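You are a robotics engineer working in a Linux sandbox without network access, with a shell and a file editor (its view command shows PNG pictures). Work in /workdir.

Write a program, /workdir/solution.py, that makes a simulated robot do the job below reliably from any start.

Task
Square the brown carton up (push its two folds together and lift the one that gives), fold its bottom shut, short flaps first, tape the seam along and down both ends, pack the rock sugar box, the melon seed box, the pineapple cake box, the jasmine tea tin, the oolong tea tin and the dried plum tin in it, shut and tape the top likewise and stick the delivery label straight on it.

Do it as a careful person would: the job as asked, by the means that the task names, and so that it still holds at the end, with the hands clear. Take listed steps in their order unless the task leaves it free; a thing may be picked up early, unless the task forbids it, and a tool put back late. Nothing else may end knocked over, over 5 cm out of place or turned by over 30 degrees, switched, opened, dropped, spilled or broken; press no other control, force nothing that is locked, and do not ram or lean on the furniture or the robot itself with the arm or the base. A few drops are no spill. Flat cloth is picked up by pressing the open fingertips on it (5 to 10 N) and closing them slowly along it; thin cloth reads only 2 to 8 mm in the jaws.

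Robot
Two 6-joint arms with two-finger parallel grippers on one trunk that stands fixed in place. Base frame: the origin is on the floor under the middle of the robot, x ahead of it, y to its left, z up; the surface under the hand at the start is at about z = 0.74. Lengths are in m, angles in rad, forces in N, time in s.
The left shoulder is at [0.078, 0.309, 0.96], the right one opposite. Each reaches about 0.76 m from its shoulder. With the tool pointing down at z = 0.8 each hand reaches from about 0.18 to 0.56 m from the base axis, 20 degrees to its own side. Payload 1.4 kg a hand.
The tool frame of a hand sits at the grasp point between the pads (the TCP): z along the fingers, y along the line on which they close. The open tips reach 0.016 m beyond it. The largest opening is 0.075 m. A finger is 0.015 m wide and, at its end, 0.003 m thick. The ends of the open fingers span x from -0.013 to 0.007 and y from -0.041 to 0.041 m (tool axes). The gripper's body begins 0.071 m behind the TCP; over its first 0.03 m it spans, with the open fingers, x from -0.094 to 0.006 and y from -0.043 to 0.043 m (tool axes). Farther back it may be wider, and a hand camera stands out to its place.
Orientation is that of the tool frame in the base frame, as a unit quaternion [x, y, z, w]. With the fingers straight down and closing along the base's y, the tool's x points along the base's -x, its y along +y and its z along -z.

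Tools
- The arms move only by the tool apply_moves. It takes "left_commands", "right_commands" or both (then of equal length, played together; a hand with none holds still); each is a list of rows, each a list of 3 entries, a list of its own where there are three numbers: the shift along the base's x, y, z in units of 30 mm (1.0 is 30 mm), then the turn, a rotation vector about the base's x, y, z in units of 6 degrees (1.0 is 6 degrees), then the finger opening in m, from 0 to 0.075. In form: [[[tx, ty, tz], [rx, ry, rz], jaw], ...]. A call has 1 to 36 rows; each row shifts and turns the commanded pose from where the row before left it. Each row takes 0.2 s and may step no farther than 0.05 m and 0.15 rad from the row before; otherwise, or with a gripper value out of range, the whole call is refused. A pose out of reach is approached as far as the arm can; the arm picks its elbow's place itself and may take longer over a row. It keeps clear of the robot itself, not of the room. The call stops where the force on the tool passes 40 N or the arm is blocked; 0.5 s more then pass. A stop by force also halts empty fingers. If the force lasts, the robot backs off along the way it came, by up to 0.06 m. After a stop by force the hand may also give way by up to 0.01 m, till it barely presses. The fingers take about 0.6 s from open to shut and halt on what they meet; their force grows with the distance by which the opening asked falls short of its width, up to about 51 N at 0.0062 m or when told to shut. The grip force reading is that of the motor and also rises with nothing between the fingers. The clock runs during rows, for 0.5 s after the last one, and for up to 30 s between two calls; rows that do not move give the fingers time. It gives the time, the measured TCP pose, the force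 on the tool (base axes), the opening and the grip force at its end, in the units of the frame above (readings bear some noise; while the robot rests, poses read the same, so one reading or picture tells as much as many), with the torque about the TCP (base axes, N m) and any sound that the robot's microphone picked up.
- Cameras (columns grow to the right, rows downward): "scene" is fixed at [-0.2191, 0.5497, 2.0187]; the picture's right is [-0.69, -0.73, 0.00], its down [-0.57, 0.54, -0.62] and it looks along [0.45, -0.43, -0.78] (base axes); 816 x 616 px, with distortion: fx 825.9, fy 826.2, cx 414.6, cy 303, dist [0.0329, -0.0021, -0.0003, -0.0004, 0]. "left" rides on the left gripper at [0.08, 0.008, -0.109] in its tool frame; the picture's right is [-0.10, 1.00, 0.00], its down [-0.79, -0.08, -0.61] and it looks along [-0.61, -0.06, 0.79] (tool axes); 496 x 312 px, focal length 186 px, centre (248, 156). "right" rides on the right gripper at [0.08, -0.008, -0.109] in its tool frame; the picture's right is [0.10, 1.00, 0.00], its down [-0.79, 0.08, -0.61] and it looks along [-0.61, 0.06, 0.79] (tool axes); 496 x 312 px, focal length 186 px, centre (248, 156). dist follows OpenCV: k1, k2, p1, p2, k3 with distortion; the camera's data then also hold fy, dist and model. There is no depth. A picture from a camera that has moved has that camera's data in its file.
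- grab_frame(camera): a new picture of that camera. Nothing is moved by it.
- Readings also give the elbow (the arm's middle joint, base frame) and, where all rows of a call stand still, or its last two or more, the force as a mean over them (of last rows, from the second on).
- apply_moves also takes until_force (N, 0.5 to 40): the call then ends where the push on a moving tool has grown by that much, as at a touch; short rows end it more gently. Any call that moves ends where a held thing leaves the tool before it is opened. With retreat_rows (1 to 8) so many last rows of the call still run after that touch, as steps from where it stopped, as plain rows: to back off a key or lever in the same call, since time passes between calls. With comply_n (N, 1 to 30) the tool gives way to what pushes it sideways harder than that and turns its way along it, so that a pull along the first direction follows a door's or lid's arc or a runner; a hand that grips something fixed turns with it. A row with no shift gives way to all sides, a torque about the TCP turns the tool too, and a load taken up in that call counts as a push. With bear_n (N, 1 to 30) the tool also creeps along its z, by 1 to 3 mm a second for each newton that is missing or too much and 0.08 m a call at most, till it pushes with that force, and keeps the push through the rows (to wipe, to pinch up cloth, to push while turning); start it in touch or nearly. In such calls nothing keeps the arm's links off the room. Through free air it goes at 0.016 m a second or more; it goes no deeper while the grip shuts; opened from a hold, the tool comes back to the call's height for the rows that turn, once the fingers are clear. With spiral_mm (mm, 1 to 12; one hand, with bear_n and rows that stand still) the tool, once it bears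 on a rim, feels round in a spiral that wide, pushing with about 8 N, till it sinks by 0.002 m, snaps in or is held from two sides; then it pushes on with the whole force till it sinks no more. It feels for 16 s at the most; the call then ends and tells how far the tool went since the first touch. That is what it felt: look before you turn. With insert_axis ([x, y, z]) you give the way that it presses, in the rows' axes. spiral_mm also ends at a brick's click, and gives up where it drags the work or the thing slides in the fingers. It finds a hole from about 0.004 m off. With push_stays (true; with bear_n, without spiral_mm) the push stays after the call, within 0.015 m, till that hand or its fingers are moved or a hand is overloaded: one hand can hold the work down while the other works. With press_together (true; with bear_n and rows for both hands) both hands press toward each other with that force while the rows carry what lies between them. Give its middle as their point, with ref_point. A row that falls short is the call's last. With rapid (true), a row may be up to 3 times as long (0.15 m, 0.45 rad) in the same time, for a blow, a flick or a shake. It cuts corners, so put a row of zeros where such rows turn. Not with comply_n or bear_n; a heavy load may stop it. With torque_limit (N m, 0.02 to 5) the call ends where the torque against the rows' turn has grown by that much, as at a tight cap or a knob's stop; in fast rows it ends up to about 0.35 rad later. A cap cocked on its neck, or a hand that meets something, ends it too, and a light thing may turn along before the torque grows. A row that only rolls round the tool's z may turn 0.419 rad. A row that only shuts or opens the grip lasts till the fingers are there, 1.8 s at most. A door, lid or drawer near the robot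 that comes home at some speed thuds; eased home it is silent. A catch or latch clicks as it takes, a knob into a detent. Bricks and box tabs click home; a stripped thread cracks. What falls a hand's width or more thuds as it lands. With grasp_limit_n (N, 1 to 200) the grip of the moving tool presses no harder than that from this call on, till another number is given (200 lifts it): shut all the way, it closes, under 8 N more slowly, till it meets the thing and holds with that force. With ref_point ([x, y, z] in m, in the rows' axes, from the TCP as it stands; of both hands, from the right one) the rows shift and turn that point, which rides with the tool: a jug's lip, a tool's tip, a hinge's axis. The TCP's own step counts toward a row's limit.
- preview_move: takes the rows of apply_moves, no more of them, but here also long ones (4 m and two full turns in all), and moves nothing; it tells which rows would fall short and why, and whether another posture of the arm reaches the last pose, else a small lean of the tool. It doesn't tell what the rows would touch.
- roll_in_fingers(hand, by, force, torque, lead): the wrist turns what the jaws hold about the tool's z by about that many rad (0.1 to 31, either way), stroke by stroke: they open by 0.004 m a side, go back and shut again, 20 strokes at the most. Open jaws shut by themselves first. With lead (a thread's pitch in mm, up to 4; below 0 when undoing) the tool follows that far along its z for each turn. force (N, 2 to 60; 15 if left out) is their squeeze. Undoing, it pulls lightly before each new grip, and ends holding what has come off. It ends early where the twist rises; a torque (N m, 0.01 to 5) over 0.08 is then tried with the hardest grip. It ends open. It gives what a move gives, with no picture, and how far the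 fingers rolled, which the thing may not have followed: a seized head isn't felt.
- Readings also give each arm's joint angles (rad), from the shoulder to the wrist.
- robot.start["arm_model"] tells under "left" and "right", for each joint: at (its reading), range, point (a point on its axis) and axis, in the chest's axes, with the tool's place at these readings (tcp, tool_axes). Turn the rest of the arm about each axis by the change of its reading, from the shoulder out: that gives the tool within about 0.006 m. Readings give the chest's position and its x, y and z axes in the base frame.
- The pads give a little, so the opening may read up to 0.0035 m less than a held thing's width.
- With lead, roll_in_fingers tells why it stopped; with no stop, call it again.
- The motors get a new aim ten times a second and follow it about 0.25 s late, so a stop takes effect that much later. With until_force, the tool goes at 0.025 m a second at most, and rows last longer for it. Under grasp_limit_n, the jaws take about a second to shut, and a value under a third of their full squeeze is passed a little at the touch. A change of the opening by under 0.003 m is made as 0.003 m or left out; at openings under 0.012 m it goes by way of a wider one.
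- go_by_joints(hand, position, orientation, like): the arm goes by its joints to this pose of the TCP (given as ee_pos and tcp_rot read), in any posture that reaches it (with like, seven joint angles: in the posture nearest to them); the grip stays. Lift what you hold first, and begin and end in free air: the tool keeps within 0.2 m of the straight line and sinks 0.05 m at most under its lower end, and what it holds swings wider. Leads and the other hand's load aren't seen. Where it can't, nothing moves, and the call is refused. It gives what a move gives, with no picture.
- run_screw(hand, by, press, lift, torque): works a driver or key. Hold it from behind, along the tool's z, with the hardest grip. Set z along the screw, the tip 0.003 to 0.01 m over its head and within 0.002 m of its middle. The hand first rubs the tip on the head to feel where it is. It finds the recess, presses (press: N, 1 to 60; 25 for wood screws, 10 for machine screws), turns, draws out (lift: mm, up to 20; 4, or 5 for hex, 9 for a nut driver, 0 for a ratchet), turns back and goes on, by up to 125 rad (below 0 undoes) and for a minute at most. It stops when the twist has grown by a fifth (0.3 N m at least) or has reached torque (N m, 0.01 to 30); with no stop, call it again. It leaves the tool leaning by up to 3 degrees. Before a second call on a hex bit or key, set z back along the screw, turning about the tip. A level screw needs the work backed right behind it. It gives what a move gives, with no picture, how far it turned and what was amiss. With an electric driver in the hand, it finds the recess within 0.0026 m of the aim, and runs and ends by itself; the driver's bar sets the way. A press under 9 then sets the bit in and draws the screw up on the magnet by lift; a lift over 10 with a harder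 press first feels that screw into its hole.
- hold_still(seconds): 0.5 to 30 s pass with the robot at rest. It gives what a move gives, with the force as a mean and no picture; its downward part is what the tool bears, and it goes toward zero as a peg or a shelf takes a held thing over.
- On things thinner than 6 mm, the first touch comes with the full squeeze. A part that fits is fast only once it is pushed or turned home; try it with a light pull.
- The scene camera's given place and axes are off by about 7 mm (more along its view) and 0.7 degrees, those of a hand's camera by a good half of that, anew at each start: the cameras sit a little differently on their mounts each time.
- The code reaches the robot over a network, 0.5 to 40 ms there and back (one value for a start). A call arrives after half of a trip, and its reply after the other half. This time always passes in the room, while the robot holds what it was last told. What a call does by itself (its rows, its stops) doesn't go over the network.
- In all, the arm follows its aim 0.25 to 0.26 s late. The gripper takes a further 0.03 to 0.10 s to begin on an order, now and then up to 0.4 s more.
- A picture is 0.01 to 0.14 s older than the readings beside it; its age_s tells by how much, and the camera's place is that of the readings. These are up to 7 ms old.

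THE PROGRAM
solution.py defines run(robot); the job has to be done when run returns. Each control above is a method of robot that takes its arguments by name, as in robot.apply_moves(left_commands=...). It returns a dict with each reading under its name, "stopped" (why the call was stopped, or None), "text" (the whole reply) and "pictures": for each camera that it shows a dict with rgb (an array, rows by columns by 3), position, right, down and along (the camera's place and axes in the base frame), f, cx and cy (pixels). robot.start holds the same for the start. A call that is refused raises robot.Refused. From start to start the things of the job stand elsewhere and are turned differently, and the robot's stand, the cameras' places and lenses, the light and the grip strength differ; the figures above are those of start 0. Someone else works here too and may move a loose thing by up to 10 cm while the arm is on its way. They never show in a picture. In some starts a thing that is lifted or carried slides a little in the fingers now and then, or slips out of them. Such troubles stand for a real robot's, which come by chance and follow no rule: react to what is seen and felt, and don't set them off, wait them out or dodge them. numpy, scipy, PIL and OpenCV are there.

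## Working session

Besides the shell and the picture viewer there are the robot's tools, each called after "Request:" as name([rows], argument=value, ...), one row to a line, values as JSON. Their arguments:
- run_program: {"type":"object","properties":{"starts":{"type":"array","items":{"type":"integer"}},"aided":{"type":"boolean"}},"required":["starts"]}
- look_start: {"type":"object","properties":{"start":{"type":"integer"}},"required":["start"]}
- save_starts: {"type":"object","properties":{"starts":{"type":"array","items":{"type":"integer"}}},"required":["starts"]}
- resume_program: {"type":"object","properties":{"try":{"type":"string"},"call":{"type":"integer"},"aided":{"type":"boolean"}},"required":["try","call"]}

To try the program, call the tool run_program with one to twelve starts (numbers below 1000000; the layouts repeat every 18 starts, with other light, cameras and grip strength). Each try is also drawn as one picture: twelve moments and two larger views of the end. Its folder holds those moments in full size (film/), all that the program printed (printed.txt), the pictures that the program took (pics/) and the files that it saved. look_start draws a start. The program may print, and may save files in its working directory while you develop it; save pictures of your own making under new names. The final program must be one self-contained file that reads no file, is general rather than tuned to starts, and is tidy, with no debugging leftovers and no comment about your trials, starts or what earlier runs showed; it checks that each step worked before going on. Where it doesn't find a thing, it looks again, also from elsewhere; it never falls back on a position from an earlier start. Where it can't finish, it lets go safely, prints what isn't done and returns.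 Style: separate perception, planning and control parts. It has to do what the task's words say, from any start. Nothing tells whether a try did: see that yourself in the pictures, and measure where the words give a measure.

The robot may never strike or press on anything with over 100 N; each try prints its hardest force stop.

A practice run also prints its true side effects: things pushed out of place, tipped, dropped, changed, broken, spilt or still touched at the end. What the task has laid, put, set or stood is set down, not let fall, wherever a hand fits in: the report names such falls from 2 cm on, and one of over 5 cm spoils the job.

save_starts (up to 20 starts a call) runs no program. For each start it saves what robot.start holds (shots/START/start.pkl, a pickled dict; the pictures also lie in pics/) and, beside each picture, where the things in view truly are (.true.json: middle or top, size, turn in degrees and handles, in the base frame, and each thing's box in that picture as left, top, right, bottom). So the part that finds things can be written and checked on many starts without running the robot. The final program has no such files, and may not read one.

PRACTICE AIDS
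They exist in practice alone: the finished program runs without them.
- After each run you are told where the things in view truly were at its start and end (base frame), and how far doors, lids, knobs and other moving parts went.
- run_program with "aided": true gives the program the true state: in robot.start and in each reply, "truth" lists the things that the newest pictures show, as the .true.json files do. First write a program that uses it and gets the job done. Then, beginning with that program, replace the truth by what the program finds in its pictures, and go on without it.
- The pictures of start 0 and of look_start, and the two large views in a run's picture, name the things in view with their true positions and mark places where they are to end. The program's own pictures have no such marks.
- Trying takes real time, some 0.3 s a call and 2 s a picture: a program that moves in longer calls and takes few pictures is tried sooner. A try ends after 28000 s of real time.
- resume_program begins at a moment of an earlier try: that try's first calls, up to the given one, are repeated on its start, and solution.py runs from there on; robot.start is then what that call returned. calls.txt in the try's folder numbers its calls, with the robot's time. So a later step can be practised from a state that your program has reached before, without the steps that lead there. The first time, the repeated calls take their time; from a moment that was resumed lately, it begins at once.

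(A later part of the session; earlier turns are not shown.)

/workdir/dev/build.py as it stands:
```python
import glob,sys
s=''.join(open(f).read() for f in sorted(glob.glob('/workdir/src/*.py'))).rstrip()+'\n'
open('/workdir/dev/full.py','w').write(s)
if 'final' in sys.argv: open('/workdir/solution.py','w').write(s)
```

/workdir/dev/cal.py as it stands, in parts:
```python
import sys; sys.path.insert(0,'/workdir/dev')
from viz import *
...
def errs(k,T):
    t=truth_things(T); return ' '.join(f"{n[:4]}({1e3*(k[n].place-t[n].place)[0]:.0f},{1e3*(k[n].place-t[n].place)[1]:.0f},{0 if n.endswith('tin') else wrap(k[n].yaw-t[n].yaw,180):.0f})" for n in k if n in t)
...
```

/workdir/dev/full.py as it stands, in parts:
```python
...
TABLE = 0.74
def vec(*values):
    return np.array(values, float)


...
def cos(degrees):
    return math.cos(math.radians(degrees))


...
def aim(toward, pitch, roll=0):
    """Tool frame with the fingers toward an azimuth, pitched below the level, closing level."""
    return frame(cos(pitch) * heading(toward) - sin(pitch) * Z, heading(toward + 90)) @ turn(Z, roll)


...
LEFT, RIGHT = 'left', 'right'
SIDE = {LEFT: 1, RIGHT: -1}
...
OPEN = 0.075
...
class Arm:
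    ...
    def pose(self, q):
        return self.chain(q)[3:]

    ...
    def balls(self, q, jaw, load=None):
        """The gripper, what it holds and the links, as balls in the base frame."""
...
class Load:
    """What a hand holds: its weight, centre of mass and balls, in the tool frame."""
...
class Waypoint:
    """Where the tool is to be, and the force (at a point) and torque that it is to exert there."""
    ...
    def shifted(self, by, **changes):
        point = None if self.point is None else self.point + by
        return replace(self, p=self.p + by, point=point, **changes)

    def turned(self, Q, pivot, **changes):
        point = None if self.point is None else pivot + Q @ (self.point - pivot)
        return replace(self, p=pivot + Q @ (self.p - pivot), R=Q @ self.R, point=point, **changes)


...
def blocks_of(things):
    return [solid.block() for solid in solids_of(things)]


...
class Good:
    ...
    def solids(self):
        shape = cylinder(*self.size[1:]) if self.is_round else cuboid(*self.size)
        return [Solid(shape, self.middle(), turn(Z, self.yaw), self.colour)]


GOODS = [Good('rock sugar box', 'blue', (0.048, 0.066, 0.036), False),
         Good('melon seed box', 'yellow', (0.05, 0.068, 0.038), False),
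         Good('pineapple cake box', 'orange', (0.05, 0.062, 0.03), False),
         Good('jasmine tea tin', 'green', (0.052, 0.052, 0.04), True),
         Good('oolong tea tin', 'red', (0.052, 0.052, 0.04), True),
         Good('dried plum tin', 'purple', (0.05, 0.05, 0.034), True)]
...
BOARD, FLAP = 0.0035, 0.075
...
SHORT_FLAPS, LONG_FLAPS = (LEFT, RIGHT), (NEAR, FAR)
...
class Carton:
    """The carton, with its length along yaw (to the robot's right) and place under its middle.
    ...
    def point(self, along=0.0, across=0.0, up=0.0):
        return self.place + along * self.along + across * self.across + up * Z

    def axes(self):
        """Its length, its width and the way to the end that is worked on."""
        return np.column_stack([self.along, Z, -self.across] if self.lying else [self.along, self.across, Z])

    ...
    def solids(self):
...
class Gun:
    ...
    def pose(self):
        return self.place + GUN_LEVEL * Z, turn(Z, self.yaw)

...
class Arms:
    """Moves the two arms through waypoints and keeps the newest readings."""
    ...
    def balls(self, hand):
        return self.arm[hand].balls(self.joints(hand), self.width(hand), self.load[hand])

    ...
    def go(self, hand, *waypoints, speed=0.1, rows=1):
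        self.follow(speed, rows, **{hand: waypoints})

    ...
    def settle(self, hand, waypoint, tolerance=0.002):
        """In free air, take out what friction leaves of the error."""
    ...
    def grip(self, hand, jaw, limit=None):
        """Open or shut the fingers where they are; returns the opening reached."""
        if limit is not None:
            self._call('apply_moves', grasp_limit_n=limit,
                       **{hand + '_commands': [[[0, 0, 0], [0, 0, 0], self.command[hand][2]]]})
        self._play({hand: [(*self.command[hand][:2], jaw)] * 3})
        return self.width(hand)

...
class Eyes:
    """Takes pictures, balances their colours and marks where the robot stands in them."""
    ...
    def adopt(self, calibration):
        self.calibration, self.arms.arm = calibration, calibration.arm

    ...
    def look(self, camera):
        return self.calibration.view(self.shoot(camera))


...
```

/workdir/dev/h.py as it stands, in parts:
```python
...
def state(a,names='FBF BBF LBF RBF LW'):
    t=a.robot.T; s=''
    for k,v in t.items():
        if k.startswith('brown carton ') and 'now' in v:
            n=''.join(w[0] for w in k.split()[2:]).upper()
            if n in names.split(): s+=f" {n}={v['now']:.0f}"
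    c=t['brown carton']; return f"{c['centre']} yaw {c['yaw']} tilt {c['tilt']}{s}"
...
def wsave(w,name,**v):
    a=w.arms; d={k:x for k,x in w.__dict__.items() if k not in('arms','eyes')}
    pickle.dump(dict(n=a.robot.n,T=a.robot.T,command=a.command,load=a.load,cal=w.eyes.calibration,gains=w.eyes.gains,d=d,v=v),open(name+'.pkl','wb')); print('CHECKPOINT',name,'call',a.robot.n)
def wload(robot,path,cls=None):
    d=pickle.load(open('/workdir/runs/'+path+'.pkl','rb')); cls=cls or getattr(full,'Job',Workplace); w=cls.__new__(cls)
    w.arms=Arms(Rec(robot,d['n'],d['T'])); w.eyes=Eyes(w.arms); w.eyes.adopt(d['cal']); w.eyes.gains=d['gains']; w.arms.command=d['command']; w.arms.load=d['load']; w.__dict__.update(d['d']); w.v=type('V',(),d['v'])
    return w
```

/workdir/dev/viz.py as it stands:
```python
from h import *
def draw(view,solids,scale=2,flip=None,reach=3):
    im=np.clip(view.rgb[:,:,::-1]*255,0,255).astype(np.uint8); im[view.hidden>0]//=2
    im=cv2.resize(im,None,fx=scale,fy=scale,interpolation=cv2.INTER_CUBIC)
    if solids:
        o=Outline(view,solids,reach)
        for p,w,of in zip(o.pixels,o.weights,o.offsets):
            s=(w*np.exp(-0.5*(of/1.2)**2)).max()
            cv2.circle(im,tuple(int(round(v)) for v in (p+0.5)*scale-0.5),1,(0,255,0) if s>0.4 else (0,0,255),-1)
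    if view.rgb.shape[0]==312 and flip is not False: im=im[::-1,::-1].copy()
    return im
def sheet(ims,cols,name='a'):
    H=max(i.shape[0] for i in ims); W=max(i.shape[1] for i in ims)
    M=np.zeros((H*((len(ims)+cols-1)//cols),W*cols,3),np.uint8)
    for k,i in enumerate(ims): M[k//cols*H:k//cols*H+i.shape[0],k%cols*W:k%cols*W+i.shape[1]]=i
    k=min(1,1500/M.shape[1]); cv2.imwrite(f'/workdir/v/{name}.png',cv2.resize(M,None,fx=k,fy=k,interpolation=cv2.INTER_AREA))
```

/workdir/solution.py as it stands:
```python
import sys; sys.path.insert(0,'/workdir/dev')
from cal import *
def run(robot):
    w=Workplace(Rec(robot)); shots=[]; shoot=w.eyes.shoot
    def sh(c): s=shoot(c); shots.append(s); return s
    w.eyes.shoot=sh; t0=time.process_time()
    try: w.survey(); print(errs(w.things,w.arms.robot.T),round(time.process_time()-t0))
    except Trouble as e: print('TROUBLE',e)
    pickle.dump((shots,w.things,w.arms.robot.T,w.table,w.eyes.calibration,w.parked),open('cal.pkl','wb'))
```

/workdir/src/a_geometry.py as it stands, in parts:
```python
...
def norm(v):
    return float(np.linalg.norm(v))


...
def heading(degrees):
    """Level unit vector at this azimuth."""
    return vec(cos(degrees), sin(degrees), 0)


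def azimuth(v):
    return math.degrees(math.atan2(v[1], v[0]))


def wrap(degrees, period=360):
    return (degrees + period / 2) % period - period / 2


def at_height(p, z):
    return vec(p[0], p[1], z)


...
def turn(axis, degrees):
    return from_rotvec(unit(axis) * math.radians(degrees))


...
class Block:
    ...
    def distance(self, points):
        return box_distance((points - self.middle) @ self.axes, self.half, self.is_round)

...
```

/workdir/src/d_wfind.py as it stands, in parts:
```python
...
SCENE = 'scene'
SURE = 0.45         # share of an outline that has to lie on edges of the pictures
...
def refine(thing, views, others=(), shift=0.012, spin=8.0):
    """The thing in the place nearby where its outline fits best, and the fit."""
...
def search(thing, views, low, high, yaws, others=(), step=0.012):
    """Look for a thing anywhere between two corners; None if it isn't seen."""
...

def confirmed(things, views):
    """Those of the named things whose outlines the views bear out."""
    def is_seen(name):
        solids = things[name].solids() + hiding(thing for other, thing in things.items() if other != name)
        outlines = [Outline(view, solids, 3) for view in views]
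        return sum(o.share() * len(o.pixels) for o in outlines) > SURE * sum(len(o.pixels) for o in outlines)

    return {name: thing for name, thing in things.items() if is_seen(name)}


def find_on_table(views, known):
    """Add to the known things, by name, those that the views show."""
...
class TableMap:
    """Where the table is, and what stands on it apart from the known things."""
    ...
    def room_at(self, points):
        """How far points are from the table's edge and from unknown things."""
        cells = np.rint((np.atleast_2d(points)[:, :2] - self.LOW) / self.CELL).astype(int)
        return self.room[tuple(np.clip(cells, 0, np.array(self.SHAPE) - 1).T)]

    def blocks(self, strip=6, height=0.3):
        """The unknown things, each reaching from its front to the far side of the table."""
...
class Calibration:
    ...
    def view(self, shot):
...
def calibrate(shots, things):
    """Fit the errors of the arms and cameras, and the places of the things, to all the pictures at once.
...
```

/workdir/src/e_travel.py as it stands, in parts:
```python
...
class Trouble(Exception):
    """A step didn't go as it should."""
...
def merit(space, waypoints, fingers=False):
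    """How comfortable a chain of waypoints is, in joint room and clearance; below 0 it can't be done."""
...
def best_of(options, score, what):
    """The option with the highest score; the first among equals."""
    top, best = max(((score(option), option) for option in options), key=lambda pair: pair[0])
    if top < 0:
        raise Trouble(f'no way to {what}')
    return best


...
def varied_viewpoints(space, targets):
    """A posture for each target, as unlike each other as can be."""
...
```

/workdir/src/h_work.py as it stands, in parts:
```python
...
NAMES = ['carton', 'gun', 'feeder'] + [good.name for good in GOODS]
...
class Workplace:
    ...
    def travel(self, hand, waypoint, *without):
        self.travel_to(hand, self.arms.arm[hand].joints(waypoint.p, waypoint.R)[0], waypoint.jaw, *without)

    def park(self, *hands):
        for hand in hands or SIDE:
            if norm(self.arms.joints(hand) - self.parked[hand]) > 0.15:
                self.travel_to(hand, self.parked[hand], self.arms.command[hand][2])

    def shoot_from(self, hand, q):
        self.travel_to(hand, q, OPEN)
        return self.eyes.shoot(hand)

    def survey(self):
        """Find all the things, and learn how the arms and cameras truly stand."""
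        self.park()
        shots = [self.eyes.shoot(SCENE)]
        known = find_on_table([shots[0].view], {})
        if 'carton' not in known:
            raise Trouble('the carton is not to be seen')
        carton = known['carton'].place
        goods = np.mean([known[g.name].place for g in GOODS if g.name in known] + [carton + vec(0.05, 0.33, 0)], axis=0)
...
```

```bash
cd /workdir; for r in 024 025 038 039 042 041 043; do echo "#### $r"; tail -n +3 runs/${r}_start0/solution.py; done; sed -n '176,181p;192,215p' dev/lib.py
```

```text
#### 024
def run(robot):
    b=restore(robot,'020_start0/b'); T=b.truth
    c=T['brown carton']; e=hd(c['yaw']); f=np.cross(Z,e); M=V(*c['centre'])
    G=M-0.06*e; G[2]=0.967
    R=frame(np.cos(rad(40))*-Z+np.sin(rad(40))*e,f)
    b.play(left=b.jline('left',G+0.06*Z-0.03*e,R,0.05)); b.go('left',G); b.go('left',jaw=0,n=4)
    b.go('left',*press('left',G,R,-3*Z),n=3); print(state(b)); b.go('left',n=1); checkpoint(b,'a')
    c=T['brown carton']; e=hd(c['yaw']); f=np.cross(Z,e); M=V(*c['centre'])
    h='right'; B=M+0.11*e; B[2]=0.913; n=-e
    def key(be,Ft,a,d,r0=0.06):
        r=np.cos(rad(be))*Z+np.sin(rad(be))*n; tg=np.cos(rad(be))*n-np.sin(rad(be))*Z
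        return tip(h,B+d*f+r0*r-0.005*tg,lean(n,a,np.interp(be,[40,90],[20,5])),Ft*tg)
    b.play(**{h:b.jline(h,*key(-30,0,30,0.025,0.09))})
    for be,Ft,a,d in ((-20,0,30,.025),(0,1,30,.025),(10,3,30,.025),(20,4,30,.025),(30,5,30,.025),(45,5,25,.025),(60,5,20,.035),(75,5,10,.05),(90,5,5,.05),(110,5,0,.05),(130,5,0,.05),(110,0,0,.05),(90,0,0,.05),(60,0,0,.05),(30,0,0,.05)):
        b.play(**{h:dense(b,h,[key(be,Ft,a,d)],n=4)}); b.go(h,n=2)
        t=tipof(b,h)-B; F=b.force(h)
        print(be,F,'r',(t@n*1000).round(),(t[2]*1000).round(),(t@f*1000).round(),'M',round(-F@n*t[2]+F[2]*(t@n),2),state(b))
        if be in (45,130): b.grab('scene'); b.grab(h)
    b.go(h,b.cmd[h][0]+0.03*Z-0.1*n,lean(-n,0,45))
    b.grab('scene'); b.go('left',n=1); print(state(b))
    checkpoint(b,'b')
#### 025
def run(robot):
    b=restore(robot,'024_start0/b'); T=b.truth
    c=T['brown carton']; e=hd(c['yaw']); f=np.cross(Z,e); M=V(*c['centre'])
    b.go('left',*b.pose('left'),n=2); b.go('left',jaw=0.04,n=3); b.go('left',b.cmd['left'][0]+0.05*Z-0.05*e)
    h='left'; B=M-0.11*e; B[2]=0.913; n=e
    def key(be,Ft,a,d,r0=0.06):
        r=np.cos(rad(be))*Z+np.sin(rad(be))*n; tg=np.cos(rad(be))*n-np.sin(rad(be))*Z
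        return tip(h,B+d*f+r0*r-0.005*tg,lean(n,a,np.interp(be,[40,90],[20,5])),Ft*tg)
    b.play(**{h:b.jline(h,*key(-30,0,30,0.04,0.1))})
    G=M+0.06*e; G[2]=0.967
    R=max((frame(np.cos(rad(40))*-Z-np.sin(rad(40))*e,s*f) for s in (1,-1)),key=lambda R:ik('right',G,R)[1]); print(ik('right',G,R))
    b.play(right=b.jline('right',G+0.06*Z+0.03*e,R,0.05)); b.go('right',G); b.go('right',jaw=0,n=4)
    b.go('right',*press('right',G,R,-3*Z),n=3); print(state(b))
    for be,Ft,a,d in ((-20,0,30,.04),(0,1,30,.04),(20,4,30,.04),(45,4,25,.04),(75,3,10,.04),(110,3,0,.04),(130,3,0,.04),(90,0,0,.04),(30,0,0,.04)):
        b.play(**{h:dense(b,h,[key(be,Ft,a,d)],n=5)})
        print(be,b.force(h),state(b))
    b.go(h,b.cmd[h][0]+0.08*Z-0.03*n,lean(n,10,45))
    b.grab('scene'); b.go('left',n=1); checkpoint(b,'a')
    c=T['brown carton']; e=hd(c['yaw']); f=np.cross(Z,e); M=V(*c['centre'])
    B=M+0.152*f-0.03*e; B[2]=0.917; n=-f
    def key2(be,Ft,Fr=0):
        r=np.cos(rad(be))*Z+np.sin(rad(be))*n; tg=np.cos(rad(be))*n-np.sin(rad(be))*Z
        R=aim(azim(f)-35,np.interp(be,[0,90],[55,70]))
        t=B+0.055*r-tg*np.interp(be,[0,45],[0.022,0.004])
        return tip(h,t,R,Ft*tg-Fr*r)
    k=key2(-10,0); b.play(left=b.jline(h,k[0]+0.05*Z,k[1])); 
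    for be,Ft in ((-10,0),(0,1),(10,4),(20,7),(30,7),(45,6),(60,5),(75,5),(90,5),(95,8)):
        b.play(**{h:dense(b,h,[key2(be,Ft)],n=4)}); b.go(h,n=2)
        print(be,b.force(h),state(b))
    b.grab('scene'); b.go('left',n=1); checkpoint(b,'b')
#### 038
def run(robot):
    b=restore(robot,'030_start0/a'); h='left'
    M,e,f=cframe(b)
    H=M; ax=-e
    R=aim(azim(e),22); G=H-0.085*e+0.052*Z
    b.play(left=b.jline(h,G-0.06*e+0.05*Z,R,0.04)); b.go(h,G-0.05*e+0.02*Z); b.go(h,G); b.go(h,jaw=0,n=4)
    Q=rot(Z,rad(-45-azim(e))); C=M+0.076*f; C2=V(0.42,-0.17,0.917)
    G=C2+Q@(G-C); H=C2+Q@(H-C); R=Q@R; ax=Q@ax
    b.go(h,G+0.002*Z,R,step=0.01,turn=0.05); b.go(h,G,n=2)
    b.play(left=dense(b,h,[(*press(h,H+rot(ax,rad(be))@(G-H),rot(ax,rad(be))@R,-6*Z,H,tau*ax),0) for be,tau in ((0,0),(10,0.3),(20,0.45),(35,0.4),(50,0.3),(65,0.28),(75,0.25))],n=4))
    b.robot.hold_still(seconds=4)
    Q=rot(ax,rad(45)); b.go(h,H+Q@(G-H),Q@R,n=6); b.go(h,jaw=0.025,n=3)
    b.go(h,b.cmd[h][0]-0.06*e+0.01*Z,step=0.015); print(state(b))
    b.go(h,b.cmd[h][0]+0.07*Z)
    h='right'
    c=V(0.433,-0.603,0.769); u=hd(5); v=np.cross(Z,u); G=c-0.046*u-0.017*v; G[2]=0.757
    a=12; u=hd(16); v=np.cross(Z,u)
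    R=frame(-Z*np.cos(rad(a))+u*np.sin(rad(a)),-v)
    b.play(right=b.jline(h,G+0.09*Z-0.02*u,R,0.06)); b.go(h,G+0.04*Z); b.go(h,G+0.01*Z); b.go(h,G-0.02*Z,until_force=4); b.go(h,b.pose(h)[0],R,n=2); b.go(h,jaw=0,n=4); b.grab('scene'); g=b.truth.get('red tape gun')
    u=hd(g['yaw']); v=np.cross(Z,u); G,R=b.pose(h)
    Gm=np.column_stack([u,v,Z]); b.Rg=Gm.T@R; b.pg=Gm.T@(G-V(*g['centre']))-ROLLER; print(b.pg)
    b.play(right=dense(b,h,[(*press(h,G+z*Z,R,4.3*Z,G+0.07*u),0) for z in (0.01,0.05)],n=4))
    M,e,f=cframe(b); t=-e; C=M+0.076*f; C[2]=0.919
    r=C-0.15*t-0.045*Z
    b.play(right=b.jline(h,*gun_key(b,r-0.08*f+0.1*Z,t,100))); b.play(right=dense(b,h,[gun_key(b,r,t,100)])); b.go(h,n=2)
    S=M+0.076*f+0.045*t; R=aim(azim(e),52); h='left'
    b.play(left=b.jline(h,*tip(h,S+0.08*Z,aim(azim(e),42),jaw=0.075)))
    b.play(left=dense(b,h,[tip(h,S+z*Z,R,-F*(Z-0.12*e),jaw=j) for z,F,j in ((0.045,0,.075),(0.035,3,.065),(0.02,8,.05),(0,11,.05))],n=4))
    print(b.force(h),state(b))
    b.grab('scene'); b.go('right',n=1); b.C=C; b.t=t; g=b.truth.get('red tape gun'); print(g,V(*g['centre'])-(roller(b)-gun_R(t,100)@ROLLER)); checkpoint(b,'a')
    h='right'; print(np.linalg.norm(b.cmd['left'][0]-b.pose('left')[0])); C=C+0.008*Z
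    def st(x,z,phi,Ft,Fz,pic=0,n=4):
        b.play(right=dense(b,h,[gun_key(b,C+x*t+z*Z,t,phi,Ft*t-Fz*Z)],n=n))
        r=roller(b)-C; F=b.force(h)+4.3*Z
        print(f'{x:.3f} {z:.3f} {phi}: r {r@t:.3f} {r[2]:.3f} F {F@t:.1f} {F[2]:.1f}',state(b,'FBF BBF'))
        if pic: b.grab('scene'); b.grab('left')
    st(-0.135,-0.05,100,0,0); st(-0.1245,-0.05,100,2.5,0)
    st(-0.1245,0,100,2,0,n=6); st(-0.124,0.022,95,0,0); st(-0.095,0.02,90,0,0)
    st(-0.095,0.011,85,0,6); st(-0.05,0.011,80,1,8,1)
    b.go(h,n=1); checkpoint(b,'b')
    b.go('left',*b.pose('left'),n=4); b.go('left',b.cmd['left'][0]+0.05*Z+0.03*t); print(state(b))
    R=aim(azim(e)-45,45); S=C+0.066*f+0.02*t
    b.play(left=dense(b,'left',[tip('left',S+0.04*Z,R),tip('left',S,R,-8*Z)],n=8))
    st(0.03,0.011,70,1,6); st(0.10,0.011,55,1,6,1); b.go(h,n=1); checkpoint(b,'c')
#### 039
def run(robot):
    b=restore(robot,'038_start0/a'); C=b.C; t=b.t; st=stepper(b); e=-t; f=np.cross(Z,e); print(C)
    st(-0.135,-0.05,100,0,0); st(-0.128,-0.05,100,4,0); st(-0.128,-0.025,100,4,0); st(-0.128,0,100,4,0,1)
    st(-0.128,0.028,95,0,0); st(-0.10,0.025,90,0,0); st(-0.10,0.013,85,0,6)
    st(-0.075,0.013,80,1,7); st(-0.05,0.013,80,1,7,1)
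    b.go('left',*b.pose('left'),n=4); b.go('left',b.cmd['left'][0]+0.05*Z+0.03*t)
    R=aim(azim(e)-45,45); S=C+0.066*f+0.02*t
    b.play(left=dense(b,'left',[tip('left',S+0.04*Z,R),tip('left',S,R,-7*Z)],n=8))
    checkpoint(b,'a')
    for x in (-0.025,0,0.025,0.05,0.075): st(x,0.013,75,1,7)
    st(0.1,0.013,60,1,7,1); b.go('right',n=1); checkpoint(b,'b')
#### 042
def run(robot):
    b=restore(robot,'039_start0/b'); C=b.C; t=b.t; st=stepper(b); e=-t; f=np.cross(Z,e)
    R=aim(azim(e)-45,45); S=C+0.066*f+0.02*t
    b.play(left=dense(b,'left',[tip('left',S,R),tip('left',S+0.02*Z,R)],n=3))
    st(0.108,0.016,45,0,1,y=-0.005); st(0.135,0.016,35,0,0,y=-0.005); st(0.135,-0.008,30,0,0,y=-0.005)
    R=aim(azim(e)-25,55); S=C+0.035*f+0.025*t
    b.play(left=dense(b,'left',[tip('left',S+0.02*Z,R),tip('left',S,R,-13*Z)],n=6)); print(b.force('left'))
    b.go('right',n=1); checkpoint(b,'a')
    for z,F in ((-0.008,2),(-0.008,4.5),(-0.03,4.5),(-0.055,4.5),(-0.08,4.5)): st(0.12,z,30,-F,0,z==-0.08,y=-0.005)
    for phi in (38,44,50,56,62): st(0.12,-0.08,phi,-4,0,y=-0.005)
    st(0.15,-0.08,55,0,0); st(0.17,0.03,70,0,0,n=8); st(0.1,0.08,70,0,0,1,n=8,y=0.1)
    b.go('right',n=1); checkpoint(b,'b')
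#### 041
def run(robot):
    b=restore(robot,'040_start0/b'); C=b.C; t=b.t; e=-t; f=np.cross(Z,e); h='right'
    b.go('left',*b.pose('left'),n=4); b.go('left',b.cmd['left'][0]+0.07*Z+0.04*f)
    b.play(right=b.jline(h,*gun_key(b,C-0.2*f-0.1*t+0.05*Z,t,70)))
    u=hd(16); G=np.column_stack([u,np.cross(Z,u),Z]); c=V(0.43,-0.593,0.769); p=c+G@(b.pg+ROLLER); R=G@b.Rg
    b.play(right=b.jline(h,*press(h,p+0.06*Z,R,4.3*Z,p+0.07*u),0)); b.play(right=dense(b,h,[(*press(h,p+z*Z,R,F*Z,p+0.07*u),0) for z,F in ((0.003,4.3),(0,0))],n=5)); b.go(h,jaw=0.05,n=3); b.go(h,p+0.08*Z)
    b.play(right=b.jline(h,V(0.3,-0.42,1.0),aim(0,70),0.075))
    M,e,f=cframe(b); C=M+0.076*f
    b.jgo('left',*view_pose(C-0.112*e-0.03*Z,azim(e),15,0.16,off=30),0.075); b.grab('left')
    b.jgo('left',V(0.3,0.25,1.0),aim(-20,60))
    for az in range(80,20,-5):
        P=view_pose(C+0.112*e-0.03*Z,az,25,0.17,off=30)
        if marg(h,*P)>0.05: break
    b.jgo(h,*P); b.grab(h); b.play(right=b.jline(h,V(0.3,-0.42,1.0),aim(0,70),0.075)); b.grab('scene')
    b.go('right',n=1); checkpoint(b,'a')
#### 043
def squeeze_R(hand,e,lean,fwd,roll=0):
    n=SIDE[hand]*e; f=np.cross(Z,e)
    z=n*sin(lean)+cos(lean)*(-Z*cos(fwd)+f*sin(fwd))
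    return frame(z,np.cross(Z,z))@turn(Z,roll)
def cf(a):
    c=a.robot.T['brown carton']; e=heading(c['yaw']); f=np.cross(Z,e); return at_height(vec(*c['centre'])+0.076*f,TABLE),e,f
def run(robot):
    a=Arms(Rec(robot,330)); grab(a,'scene'); C,e,f=cf(a); print(state(a))
    box=standing_block(C,(0.227,0.156,0.18),azimuth(e))
    def both(P,e,gap,F,lean,fwd,up=0): return {h:fingertip(P-SIDE[h]*e*(0.1165+gap),squeeze_R(h,e,lean,fwd),F*SIDE[h]*e+up*Z) for h in SIDE}
    def go(*ws,speed=0.08): a.follow(speed,2,**{h:[w[h] for w in ws] for h in SIDE})
    P=C+0.16*Z; K=lambda P,e,g,F:{'left':both(P,e,g,F,35,0)['left'],'right':both(P,e,g,F,15,45)['right']}
    for h in SIDE: travel(a,h,K(P+0.04*Z,e,0.02,0)[h],[box]+things(a))
    go(K(P,e,0.015,0),K(P,e,0,4))
    C2=vec(0.43,-0.15,TABLE); y0=azimuth(e)
    go(*[K(P+(C2-C)*t+0.002*Z,heading(y0+(-85-y0)*t),0,4) for t in np.linspace(0,1,8)]); print(state(a))
    e=heading(-85); P=C2+0.16*Z; go(K(P,e,0,4),K(P,e,0.02,0)); C,e,f=cf(a); print(state(a)); 
    G=C-0.056*f+0.092*Z
    go(both(G+0.05*Z,e,0.03,0,50,45),both(G,e,0.015,0,50,45)); save(a,'a')
    go(both(G,e,0,4,50,45))
    def show(t): print(t,state(a,''),a.robot.T['brown carton front wall']['centre'] if 0 else '',*[(a.force(h).round(1),((a.tip(h)-C)@np.array([e,f,Z]).T*1e3).round()) for h in SIDE])
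    show('grip')
    for df,z in ((-0.056,0.11),(-0.05,0.135),(-0.05,0.16),(-0.06,0.18),(-0.08,0.19),(-0.104,0.175)):
        go(both(C+df*f+z*Z,e,0,4,50,45,0.4)); show(z)
    grab(a,'scene')
    E=C-0.076*f
    for el in (100,85,70,55,42,33):
        go(both(E+0.159*(cos(el)*f+sin(el)*Z),e,0,4,50,45,-0.5)); show(el)
    P=E+0.159*(cos(33)*f+sin(33)*Z)
    go(both(P,e,0.02,0,50,45),both(P+0.12*Z-0.05*f,e,0.06,0,50,45)); grab(a,'scene'); show('end'); save(a,'b')
def lean(d,a,out=0,y=None):
    """fingers down, leaning by a degrees toward the level direction d, by out toward +x; closing along d (or y)"""
    n=np.cross(Z,d); n=n*np.sign(n[0])
    z=unit(-Z+np.tan(rad(a))*d+np.tan(rad(out))*n); y=d if y is None else y
    R=frame(z,y)
    return R if R[0,0]<0 else frame(z,-y)
def cframe(b):
    c=b.truth['brown carton']; e=hd(c['yaw']); f=np.cross(Z,e); M=V(*c['centre']); M[2]=0.917; return M,e,f
def gun_R(t,phi):
    f=rad(phi); u=-(np.cos(f)*t+np.sin(f)*Z); w=np.cross(Z,t); return np.column_stack([u,np.cross(w,u),w])
def marg(h,p,R):
    q,m=ik(h,p,R); return min(m,rad(80)-abs(q[4]-np.pi/2))
ROLLER=V(0.1425,-0.0515,0); GCOM=V(0.03,0.005,-0.01)
def gun_key(b,r,t,phi,F=V(0,0,0)):
    G=gun_R(t,phi); p=r+G@b.pg; W=4.3*Z; com=r+G@(GCOM-ROLLER)
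    return (*press('right',p,G@b.Rg,F+W,None,np.cross(r-p,F)+np.cross(com-p,W)),0)
def roller(b):
    p,R=b.pose('right'); G=R@b.Rg.T; return p-G@b.pg
def stepper(b):
    h='right'; C=b.C; t=b.t; w=np.cross(Z,t)
    def st(x,z,phi,Ft,Fz,pic=0,n=4,y=0):
        b.call=lambda **k:(setattr(b,'r',b.robot.apply_moves(**k)),b.note(b.r),b.r)[2]
        b.play(right=dense(b,h,[gun_key(b,C+x*t+z*Z+y*w,t,phi,Ft*t-Fz*Z)],n=n)); del b.call
        r=roller(b)-C; F=b.force(h)+4.3*Z; G=b.pose(h)[1]@b.Rg.T; a=np.degrees(rotvec(G@gun_R(t,phi).T))
        s=' '.join(l for l in b.r['text'].split('\n') if 'heard' in l)+(b.r['stopped'] or '')
        if pic:
            b.grab('scene'); b.grab('left'); g=b.truth['red tape gun']; d=V(*g['centre'])-(roller(b)-G@ROLLER); d2=V(*g['handles'][0])-(roller(b)+G@(V(-0.094,-0.017,0)-ROLLER))
            s+=f' true-read c {d@t:.3f} {d@w:.3f} {d[2]:.3f} h {d2@t:.3f} {d2@w:.3f} {d2[2]:.3f}'
        print(f'{x*1e3:.0f} {z*1e3:.0f} {phi}: r {r@t*1e3:.0f} {r@w*1e3:.0f} {r[2]*1e3:.0f} a {a@t:.0f} {a@w:.0f} {a[2]:.0f} F {F@t:.1f} {F@w:.1f} {F[2]:.1f}',state(b,'FBF BBF').split(']')[1],s)
    return st
```

```bash
cd /workdir; python3 - <<'E'
p='src/d_wfind.py'; s=open(p).read()
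s=s.replace('''def confirmed(things, views):''','''def find_again(thing, views, others, shift=0.01, spin=5.0):
    """The thing near its last place or, if it has been moved, a little way off; None if it isn't seen well."""
    found, fit = refine(thing, views, others, shift, spin)
    if fit.share < 0.65:
        yaws = thing.yaw + (np.zeros(1) if isinstance(thing, Good) else np.arange(-48, 49, 8))
        moved = search(thing, views, thing.place - 0.15, thing.place + 0.15, yaws, others)
        if moved is not None:
            found, fit = max((found, fit), refine(moved, views, others, 0.01, 5), key=lambda pair: pair[1].share)
    return found if fit.share > SURE and fit.found > 14 and fit.spread[:2].max() < 0.002 else None


def confirmed(things, views):''')
open(p,'w').write(s)
p='src/h_work.py'; s=open(p).read()
s=s.replace('''    def survey(self):''','''    def locate(self, name, cameras=(SCENE, LEFT, RIGHT), free=(), shift=0.01, spin=5.0):
        """Find a thing anew from where the cameras are, and failing that from elsewhere with the free hands."""
        thing, others = self.things[name], self.others(name)
        views = [self.eyes.look(camera) for camera in cameras]
        found = find_again(thing, views, others, shift, spin)
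        if found is None and free:
            for hand in free:
                for q in varied_viewpoints(self.space(hand), [thing.place + 0.05 * Z] * 2):
                    views.append(self.eyes.calibration.view(self.shoot_from(hand, q)))
                self.park(hand)
            found = find_again(thing, views + [self.eyes.look(SCENE)], others, shift, spin)
        if found is None:
            raise Trouble(f'the {name} is not to be seen')
        self.things[name] = found
        return found

    def survey(self):''')
open(p,'w').write(s)
E
cat > src/f1_carton.py <<'E'
# ======================================================================================
# Planning: moving the carton
# ======================================================================================

def between(a, b, step=0.03):
    """The carton on its way from one place to another, the ends included."""
    spin = wrap(b.yaw - a.yaw)
    count = 2 + int(max(norm(b.place - a.place) / step, abs(spin) / 10))
    return [replace(a, place=a.place + (b.place - a.place) * t, yaw=a.yaw + spin * t) for t in np.linspace(0, 1, count)]


def riding(waypoint, a, b):
    """A waypoint that goes along with a thing from one place to another."""
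    return waypoint.turned(turn(Z, b.yaw - a.yaw), a.place).shifted(b.place - a.place)


def dragging(carton, goal):
    """Ways to pinch an upright flap and slide the carton to a goal: (approach, slide, retreat)."""
    for side, along, flip, pitch in itertools.product(LONG_FLAPS, (0, -0.06, 0.06), (0, 180), (85, 65, 45)):
        hinge, way, _ = carton.hinge(side)
        pinch = Waypoint(hinge + (FLAP - 0.015) * Z + along * way, aim(azimuth(way) + flip, pitch), 0.04)
        slide = [replace(riding(pinch, carton, c), jaw=0, force=0.5 * Z) for c in between(carton, goal)]
        end = riding(pinch, carton, goal)
        yield [pinch.shifted(0.06 * Z), pinch], slide, [end, end.shifted(0.06 * Z)]


E
cat > src/f5_goods.py <<'E'
# ======================================================================================
# Planning: the goods
# ======================================================================================

FLOOR = TABLE + 2 * BOARD + 0.001           # of the taped carton
GOOD_WEIGHT = 0.6
PADS = vec(-0.003, 0, 0.006)                # where the fingers hold a good, in the tool frame


@dataclass
class Slot:
    """A place in the carton, the pitches at which a hand fits there, and the earlier slot that it stands on."""
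    along: float
    side: int
    pitches: tuple
    below: int = None


# The left end stays empty, so that its flap can be bent in far enough to stay down.
SLOTS = [Slot(0.072, 1, (42,)), Slot(0.072, -1, (42,)), Slot(-0.004, 1, (90, 84)), Slot(-0.004, -1, (90, 84)),
         Slot(0.072, 1, (42,), 0), Slot(0.072, -1, (42,), 1)]


@dataclass
class Carry:
    """How one hand takes a good, sets it down and leaves it, and how the good then stands."""
    hand: str
    good: Good
    taking: list
    setting: list
    leaving: list
    result: Good


def width_across(good, grasp):
    return good.size[int(abs(grasp.R[:, 1] @ heading(good.yaw)) < 0.7)]


def grasps(good, pitches, either_side=False):
    """Ways to take a good by its upper half, each a waypoint above it and one at it."""
    turns = range(0, 360, 20) if good.is_round else (90, 270, 0, 180) if either_side else (90, 270)
    for spin, pitch in itertools.product(turns, pitches):
        R = aim(good.yaw + spin, pitch)
        grasp = Waypoint(good.place + (good.size[2] - 0.011) * Z - R @ PADS, R)
        grasp.jaw = min(OPEN, width_across(good, grasp) + 0.02)
        yield [grasp.shifted(0.06 * Z), grasp]


def held(good, grasp):
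    """A good as the load of the hand that has taken it."""
    solid = good.solids()[0].moved(grasp.R.T, -grasp.R.T @ grasp.p)
    corners = solid.middle + solid.shape.corners[::1 + 2 * good.is_round] @ solid.axes.T
    return Load(GOOD_WEIGHT, solid.middle, np.vstack([np.column_stack([corners, 0 * corners[:, 0]]), [*solid.middle, 0.02]]))


def lowered(load, R, point, level):
    """The waypoint with the pads over a point and the load's lowest corner at a level."""
    return Waypoint(at_height(point - R @ PADS, level - (load.balls[:-1, :3] @ R[2]).min()), R)


def into_carton(hand, good, taking, carton, slot, level, flip, pitch):
    """The hand is almost as wide as the carton: it goes in along the middle, then leans to one side."""
    load, jaw = held(good, taking[-1]), width_across(good, taking[-1]) + 0.006
    R = aim(carton.yaw + flip, pitch)
    leaning = R @ turn(X, -15 * slot.side * cos(flip))
    down = [lowered(load, R, carton.point(slot.along), carton.top()[2] + FLAP + 0.025),
            lowered(load, R, carton.point(slot.along), level + 0.055),
            lowered(load, leaning, carton.point(slot.along, 0.028 * slot.side), level + 0.046),
            lowered(load, leaning, carton.point(slot.along, 0.032 * slot.side), level)]
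    out = [down[3], down[3].shifted(0.03 * Z - 0.008 * slot.side * carton.across), down[1], down[0]]
    result = replace(good, place=at_height(carton.point(slot.along, 0.038 * slot.side), level), yaw=carton.yaw + 90)
    return Carry(hand, good, taking, down, [replace(w, jaw=jaw) for w in out], result)


def onto_table(hand, good, taking, result):
    down = [replace(riding(w, good, result), jaw=0) for w in taking]
    return Carry(hand, good, taking, down, [replace(w, jaw=taking[0].jaw) for w in down[::-1]], result)


class PackingPlanner:
    """Finds the next move toward filling a slot. space(hand, *without) tells what is in a hand's way."""

    def __init__(self, space, carton, slot, level):
        self.space, self.carton, self.slot, self.level = space, carton, slot, level
        sample = replace(GOODS[3], place=carton.place)
        self.entries = []
        for hand, flip, pitch in itertools.product(SIDE, (0, 180), slot.pitches):
            carry = into_carton(hand, sample, next(grasps(sample, [pitch])), carton, slot, level, flip, pitch)
            if (flip == 0 or pitch > 80) and merit(space(hand, *NAMES[3:]), carry.leaving) > 0.05:
                self.entries.append((hand, flip, pitch))

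    def direct(self, good):
        """The best way to put a good straight into the slot, and its score; None if there is none."""
        top, best = 0.1, None
        for hand, flip, pitch in self.entries:
            space = self.space(hand, good.name)
            for tilt in (0, 8, -8, 15, -15):
                for taking in grasps(good, [pitch + tilt]) if top < 0.5 - abs(tilt) / 80 else ():
                    score = min(0.5, merit(space, taking[::-1], True)) - abs(tilt) / 80
                    if score > top:
                        top, best = score, into_carton(hand, good, taking, self.carton, self.slot, self.level, flip, pitch)
        return best, top

    def by_way_of(self, good, spots):
        """A way to set a good down on one of the spots, from where it can go straight into the slot."""
        takings = [(hand, taking) for hand in SIDE for space in [self.space(hand, good.name)]
                   for taking in grasps(good, (85, 70, 58, 48, 40), True) if merit(space, taking[::-1], True) > 0.2]
        takings.sort(key=lambda option: width_across(good, option[1][1]))
        spaces = {hand: self.space(hand, good.name) for hand in SIDE}
        for spot, yaw in itertools.product(spots if takings else (), range(0, 360, 30)):
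            result = replace(good, place=spot, yaw=yaw)
            if any(merit(spaces[hand], taking[::-1], True) > 0.4 for hand, _, pitch in self.entries
                   for taking in grasps(result, [pitch])):
                for hand, taking in takings:
                    carry = onto_table(hand, good, taking, result)
                    if merit(spaces[hand], carry.leaving, True) > 0.4:
                        return carry
        return None


E
cat > src/j_pack.py <<'E'
class Job(Workplace):
    def drag_carton(self, goal):
        carton = self.things['carton']
        spaces = {hand: self.space(hand, 'carton') for hand in SIDE}
        hand, (approach, slide, retreat) = best_of(
            ((hand, way) for way in dragging(carton, goal) for hand in SIDE),
            lambda option: merit(spaces[option[0]], sum(option[1], [])), 'move the carton')
        self.travel(hand, approach[0])
        self.arms.go(hand, *approach)
        self.arms.grip(hand, 0, 200)
        self.arms.go(hand, *slide, speed=0.06)
        self.arms.grip(hand, retreat[0].jaw)
        self.arms.go(hand, *retreat)
        self.things['carton'] = goal

    def take(self, carry):
        arms, hand, good = self.arms, carry.hand, carry.good
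        above, grasp = carry.taking
        arms.go(hand, grasp.shifted(0.02 * Z))
        arms.go(hand, grasp, speed=0.05)
        arms.settle(hand, grasp)
        width = arms.grip(hand, 0, 12)
        arms.load[hand] = held(good, grasp)
        del self.things[good.name]
        arms.go(hand, replace(above, jaw=0))
        print('   took', good.name, hand, width, arms.width(hand))

    def set_down(self, carry):
        arms, hand = self.arms, carry.hand
        self.travel(hand, carry.setting[0])
        for waypoint in carry.setting[:-1]:
            arms.go(hand, waypoint, speed=0.08)
            arms.settle(hand, waypoint, 0.003)
        arms.go(hand, carry.setting[-1], speed=0.04)
        print('   miss', ((arms.pose(hand)[0] - carry.setting[-1].p) @ self.things['carton'].axes() * 1e3).round())
        arms.load[hand] = None
        arms.grip(hand, carry.leaving[0].jaw)
        arms.go(hand, *carry.leaving[1:], speed=0.06)
        self.things[carry.good.name] = carry.result

    def free_spots(self, good):
        spots = np.array([[x, y, TABLE] for x in np.arange(0.26, 0.56, 0.03) for y in np.arange(-0.15, 0.25, 0.03)])
        room = np.min([b.distance(spots + 0.02 * Z) for b in blocks_of(self.others(good.name))] + [self.table.room_at(spots)], axis=0)
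        return sorted(spots[room > 0.07], key=lambda spot: norm(spot - vec(0.38, 0, TABLE)))

    def pack_next(self):
        slot = SLOTS[len(self.packed)]
        level = FLOOR if slot.below is None else FLOOR + self.things[self.packed[slot.below]].size[2]
        self.park()
        planner = PackingPlanner(self.space, self.things['carton'], slot, level)
        goods = [self.things[g.name] for g in GOODS if g.name not in self.packed]
        goods.sort(key=lambda good: good.is_round != (slot.along > 0.03))
        options = [(carry, score + 0.2 * (good.is_round == (slot.along > 0.03))) for good in goods for carry, score in [planner.direct(good)] if carry]
        if options:
            carry = max(options, key=lambda option: option[1])[0]
        else:
            carry = next(filter(None, (planner.by_way_of(good, self.free_spots(good)) for good in goods)))
        self.travel(carry.hand, carry.taking[0])
        seen = self.locate(carry.good.name, (carry.hand, SCENE))
        if seen.is_round:
            seen = replace(seen, yaw=carry.good.yaw)
        carry = replace(carry, good=seen, taking=[riding(w, carry.good, seen) for w in carry.taking])
        self.take(carry)
        self.set_down(carry)
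        if options:
            self.packed.append(carry.good.name)
        return carry


E
python3 dev/build.py; cat > solution.py <<'E'
import sys; sys.path.insert(0,'/workdir/dev')
from cal import *
def run(robot):
    d=pickle.load(open('/workdir/runs/048_start0/a.pkl','rb'))
    shots,things,T,table,cal,parked=pickle.load(open('/workdir/runs/056_start0/cal.pkl','rb'))
    k=find_on_table([shots[0].view],{})
    for _ in range(2):
        cal,k,ag=calibrate(shots,k); views=[cal.view(s) for s in shots]; k=find_on_table(views,confirmed(k,views))
    w=Job.__new__(Job); w.arms=Arms(Rec(robot,d['n'],d['T'])); w.arms.command=d['command']; w.eyes=Eyes(w.arms); w.eyes.adopt(cal)
    w.things=k; w.table=TableMap(views,k.values()); w.fixtures=w.table.blocks(); w.parked=parked; w.packed=[]
    k['carton']=Carton(vec(0.419,-0.143,TABLE),-81,taped=True)
    w.park()
    c=w.locate('carton'); print(c.place,c.yaw); w.locate('gun')
    w.drag_carton(replace(c,place=vec(0.42,-0.18,TABLE),yaw=-45))
    V=[w.eyes.look(c) for c in (SCENE,LEFT,RIGHT)]
    c,f=refine(w.things['carton'],V,w.others('carton')); print(f,state(w.arms)); w.things['carton']=c
    sheet([draw(v,c.solids(),1) for v in V],3)
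    w.park(); wsave(w,'a')
E
```

```text
(no output)
```

Request:
resume_program(try="048_start0", call=358, aided=true)

```text
start 0: the program ran to its end; ended at 633 s after 18 calls; force stops 0; side effects: none; picture: runs/057_start0/film.png
truly, at the start (base frame, m): brown carton middle [0.411, -0.158, 0.742], turned -86.0 degrees; rock sugar box middle [0.603, 0.145, 0.758], turned 8.0 degrees; brown carton inside top [0.366, -0.162, 0.818], turned -86.0 degrees; melon seed box middle [0.45, 0.15, 0.759], turned 157.0 degrees; pineapple cake box middle [0.66, -0.007, 0.755], turned -118.0 degrees; jasmine tea tin middle [0.34, 0.171, 0.76], turned -101.0 degrees; oolong tea tin middle [0.47, 0.046, 0.76], turned 104.0 degrees; dried plum tin middle [0.544, 0.015, 0.757], turned -81.0 degrees; delivery label middle [0.629, -0.14, 0.815], turned -90.0 degrees; brown carton front bottom flap middle [0.322, -0.165, 0.742], turned to 0.0 degrees (shut 90.0, open 0.0); brown carton left bottom flap middle [0.324, -0.13, 0.748], turned to 0.0 degrees (shut 90.0, open 0.0); brown carton back bottom flap middle [0.333, -0.314, 0.751], turned to 0.0 degrees (shut 90.0, open 0.0); brown carton left wall middle [0.408, -0.123, 0.748], turned to 2.0 degrees (shut 90.0, open 0.0); brown carton back wall middle [0.422, -0.308, 0.751], turned to 178.0 degrees (shut 90.0, open 0.0); brown carton front top flap middle [0.5, -0.152, 0.742], turned to 0.0 degrees (shut 90.0, open 0.0); brown carton left top flap middle [0.493, -0.117, 0.748], turned to 0.0 degrees (shut 90.0, open 0.0)
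truly, at the end (base frame, m): brown carton middle [0.478, -0.123, 0.792], turned -45.0 degrees; rock sugar box middle [0.603, 0.145, 0.758], turned 8.0 degrees; melon seed box middle [0.449, 0.151, 0.759], turned 155.0 degrees; pineapple cake box middle [0.66, -0.007, 0.755], turned -118.0 degrees; jasmine tea tin middle [0.34, 0.171, 0.76], turned -101.0 degrees; oolong tea tin middle [0.482, 0.103, 0.76], turned 111.0 degrees; dried plum tin middle [0.58, 0.035, 0.757], turned -88.0 degrees; delivery label middle [0.629, -0.14, 0.815], turned -90.0 degrees; brown carton back top flap middle [0.37, -0.233, 0.881], turned to -0.9 degrees (shut 90.0, open 0.0); brown carton right top flap middle [0.503, -0.257, 0.877], turned to -0.0 degrees (shut 90.0, open 0.0); brown carton back wall middle [0.37, -0.232, 0.793], turned to 90.7 degrees (shut 90.0, open 0.0); brown carton left top flap middle [0.345, -0.098, 0.877], turned to 0.1 degrees (shut 90.0, open 0.0); red tape gun middle [0.432, -0.592, 0.769], turned 15.0 degrees; brown carton right wall middle [0.503, -0.257, 0.792], turned to 89.3 degrees (shut 90.0, open 0.0)
truly, parts that move: brown carton front bottom flap turns from 90 (shut) to 0 (open) degrees: 0 at the start, 0 to 90.1 on the way, 90.1 at the end; brown carton left bottom flap turns from 90 (shut) to 0 (open) degrees: 0 at the start, 0 to 91.4 on the way, 91.3 at the end; brown carton back bottom flap turns from 90 (shut) to 0 (open) degrees: 0 at the start, 0 to 90 on the way, 89.9 at the end; brown carton left wall turns from 90 (shut) to 0 (open) degrees: 2 at the start, 2 to 89.3 on the way, 89.3 at the end; brown carton back wall turns from 90 (shut) to 0 (open) degrees: 178 at the start, 90.7 to 178 on the way, 90.7 at the end; brown carton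 front top flap turns from 90 (shut) to 0 (open) degrees: 0 at the start, -0.9 to 0 on the way, -0.9 at the end; brown carton left top flap turns from 90 (shut) to 0 (open) degrees: 0 at the start, 0 to 0.1 on the way, 0.1 at the end; brown carton right top flap turns from 90 (shut) to 0 (open) degrees: -0 at the start, -0 to -0 on the way, -0 at the end
[ 0.414 -0.142  0.74 ] -80.98996131848675
Fit(values=array([  0.424,  -0.176, -43.961]), spread=array([0.   , 0.   , 0.226]), found=84.34152889813414, points=174) [0.478, -0.123, 0.792] yaw -45.0 tilt 90 FBF=90 LBF=91 LW=89 BBF=90 RBF=90
CHECKPOINT a call 376
```

View /workdir/v/a.png

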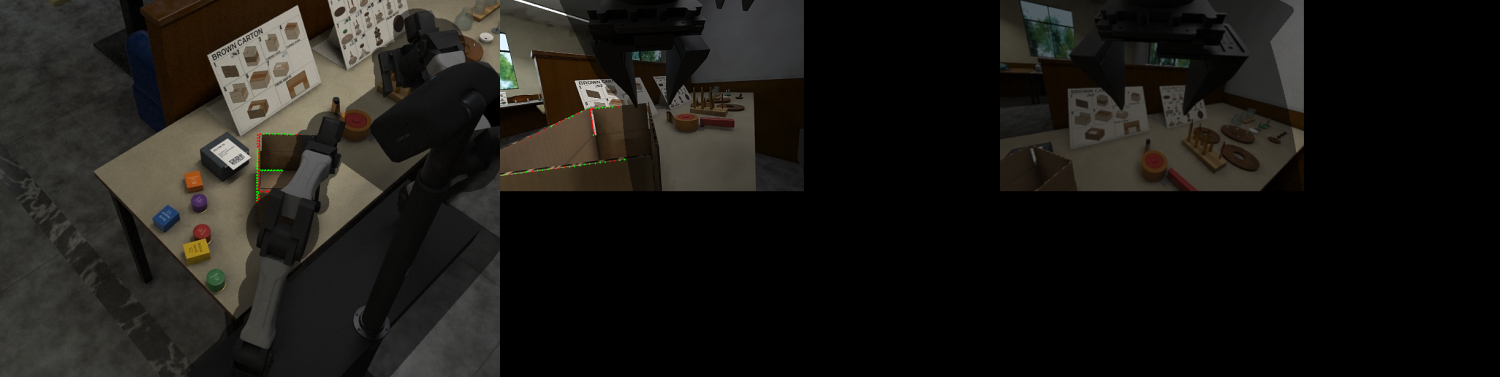

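```bash
cd /workdir; cat > solution.py <<'E'
import sys; sys.path.insert(0,'/workdir/dev')
from cal import *
def run(robot):
    w=wload(robot,'057_start0/a'); a=w.arms
    for g in GOODS:
        try: w.locate(g.name,(SCENE,LEFT))
        except Trouble as e: print(e)
    print(errs({g.name:w.things[g.name] for g in GOODS},a.robot.T))
    ims=[]
    try:
      while len(w.packed)<6:
        t0=time.process_time(); n=len(w.packed); carry=w.pack_next()
        if len(w.packed)>n:
            c=w.things['carton']; w.travel(RIGHT,Waypoint(c.point(0.02,0,0.215),aim(c.yaw,88),OPEN))
            V=[w.eyes.look(k) for k in (RIGHT,SCENE)]; c2,f=refine(c,V,w.others('carton')); w.things['carton']=c2
            ims.append(draw(replace(V[0],rgb=V[0].rgb**0.7),[],1))
            T=a.robot.T; print(((c2.place-c.place)@c.axes()*1e3).round(),round(c2.yaw,1),round(f.share,2),[(k[:3],((vec(*T[k]['centre'])-c2.place)@c2.axes()*1e3).round().tolist(),T[k].get('tilt')) for k in w.packed],round(time.process_time()-t0))
            if n==3: wsave(w,'a')
    except Trouble as e: print('TROUBLE',e)
    sheet(ims,3); w.park(); wsave(w,'b')
E
```

```text
(no output)
```

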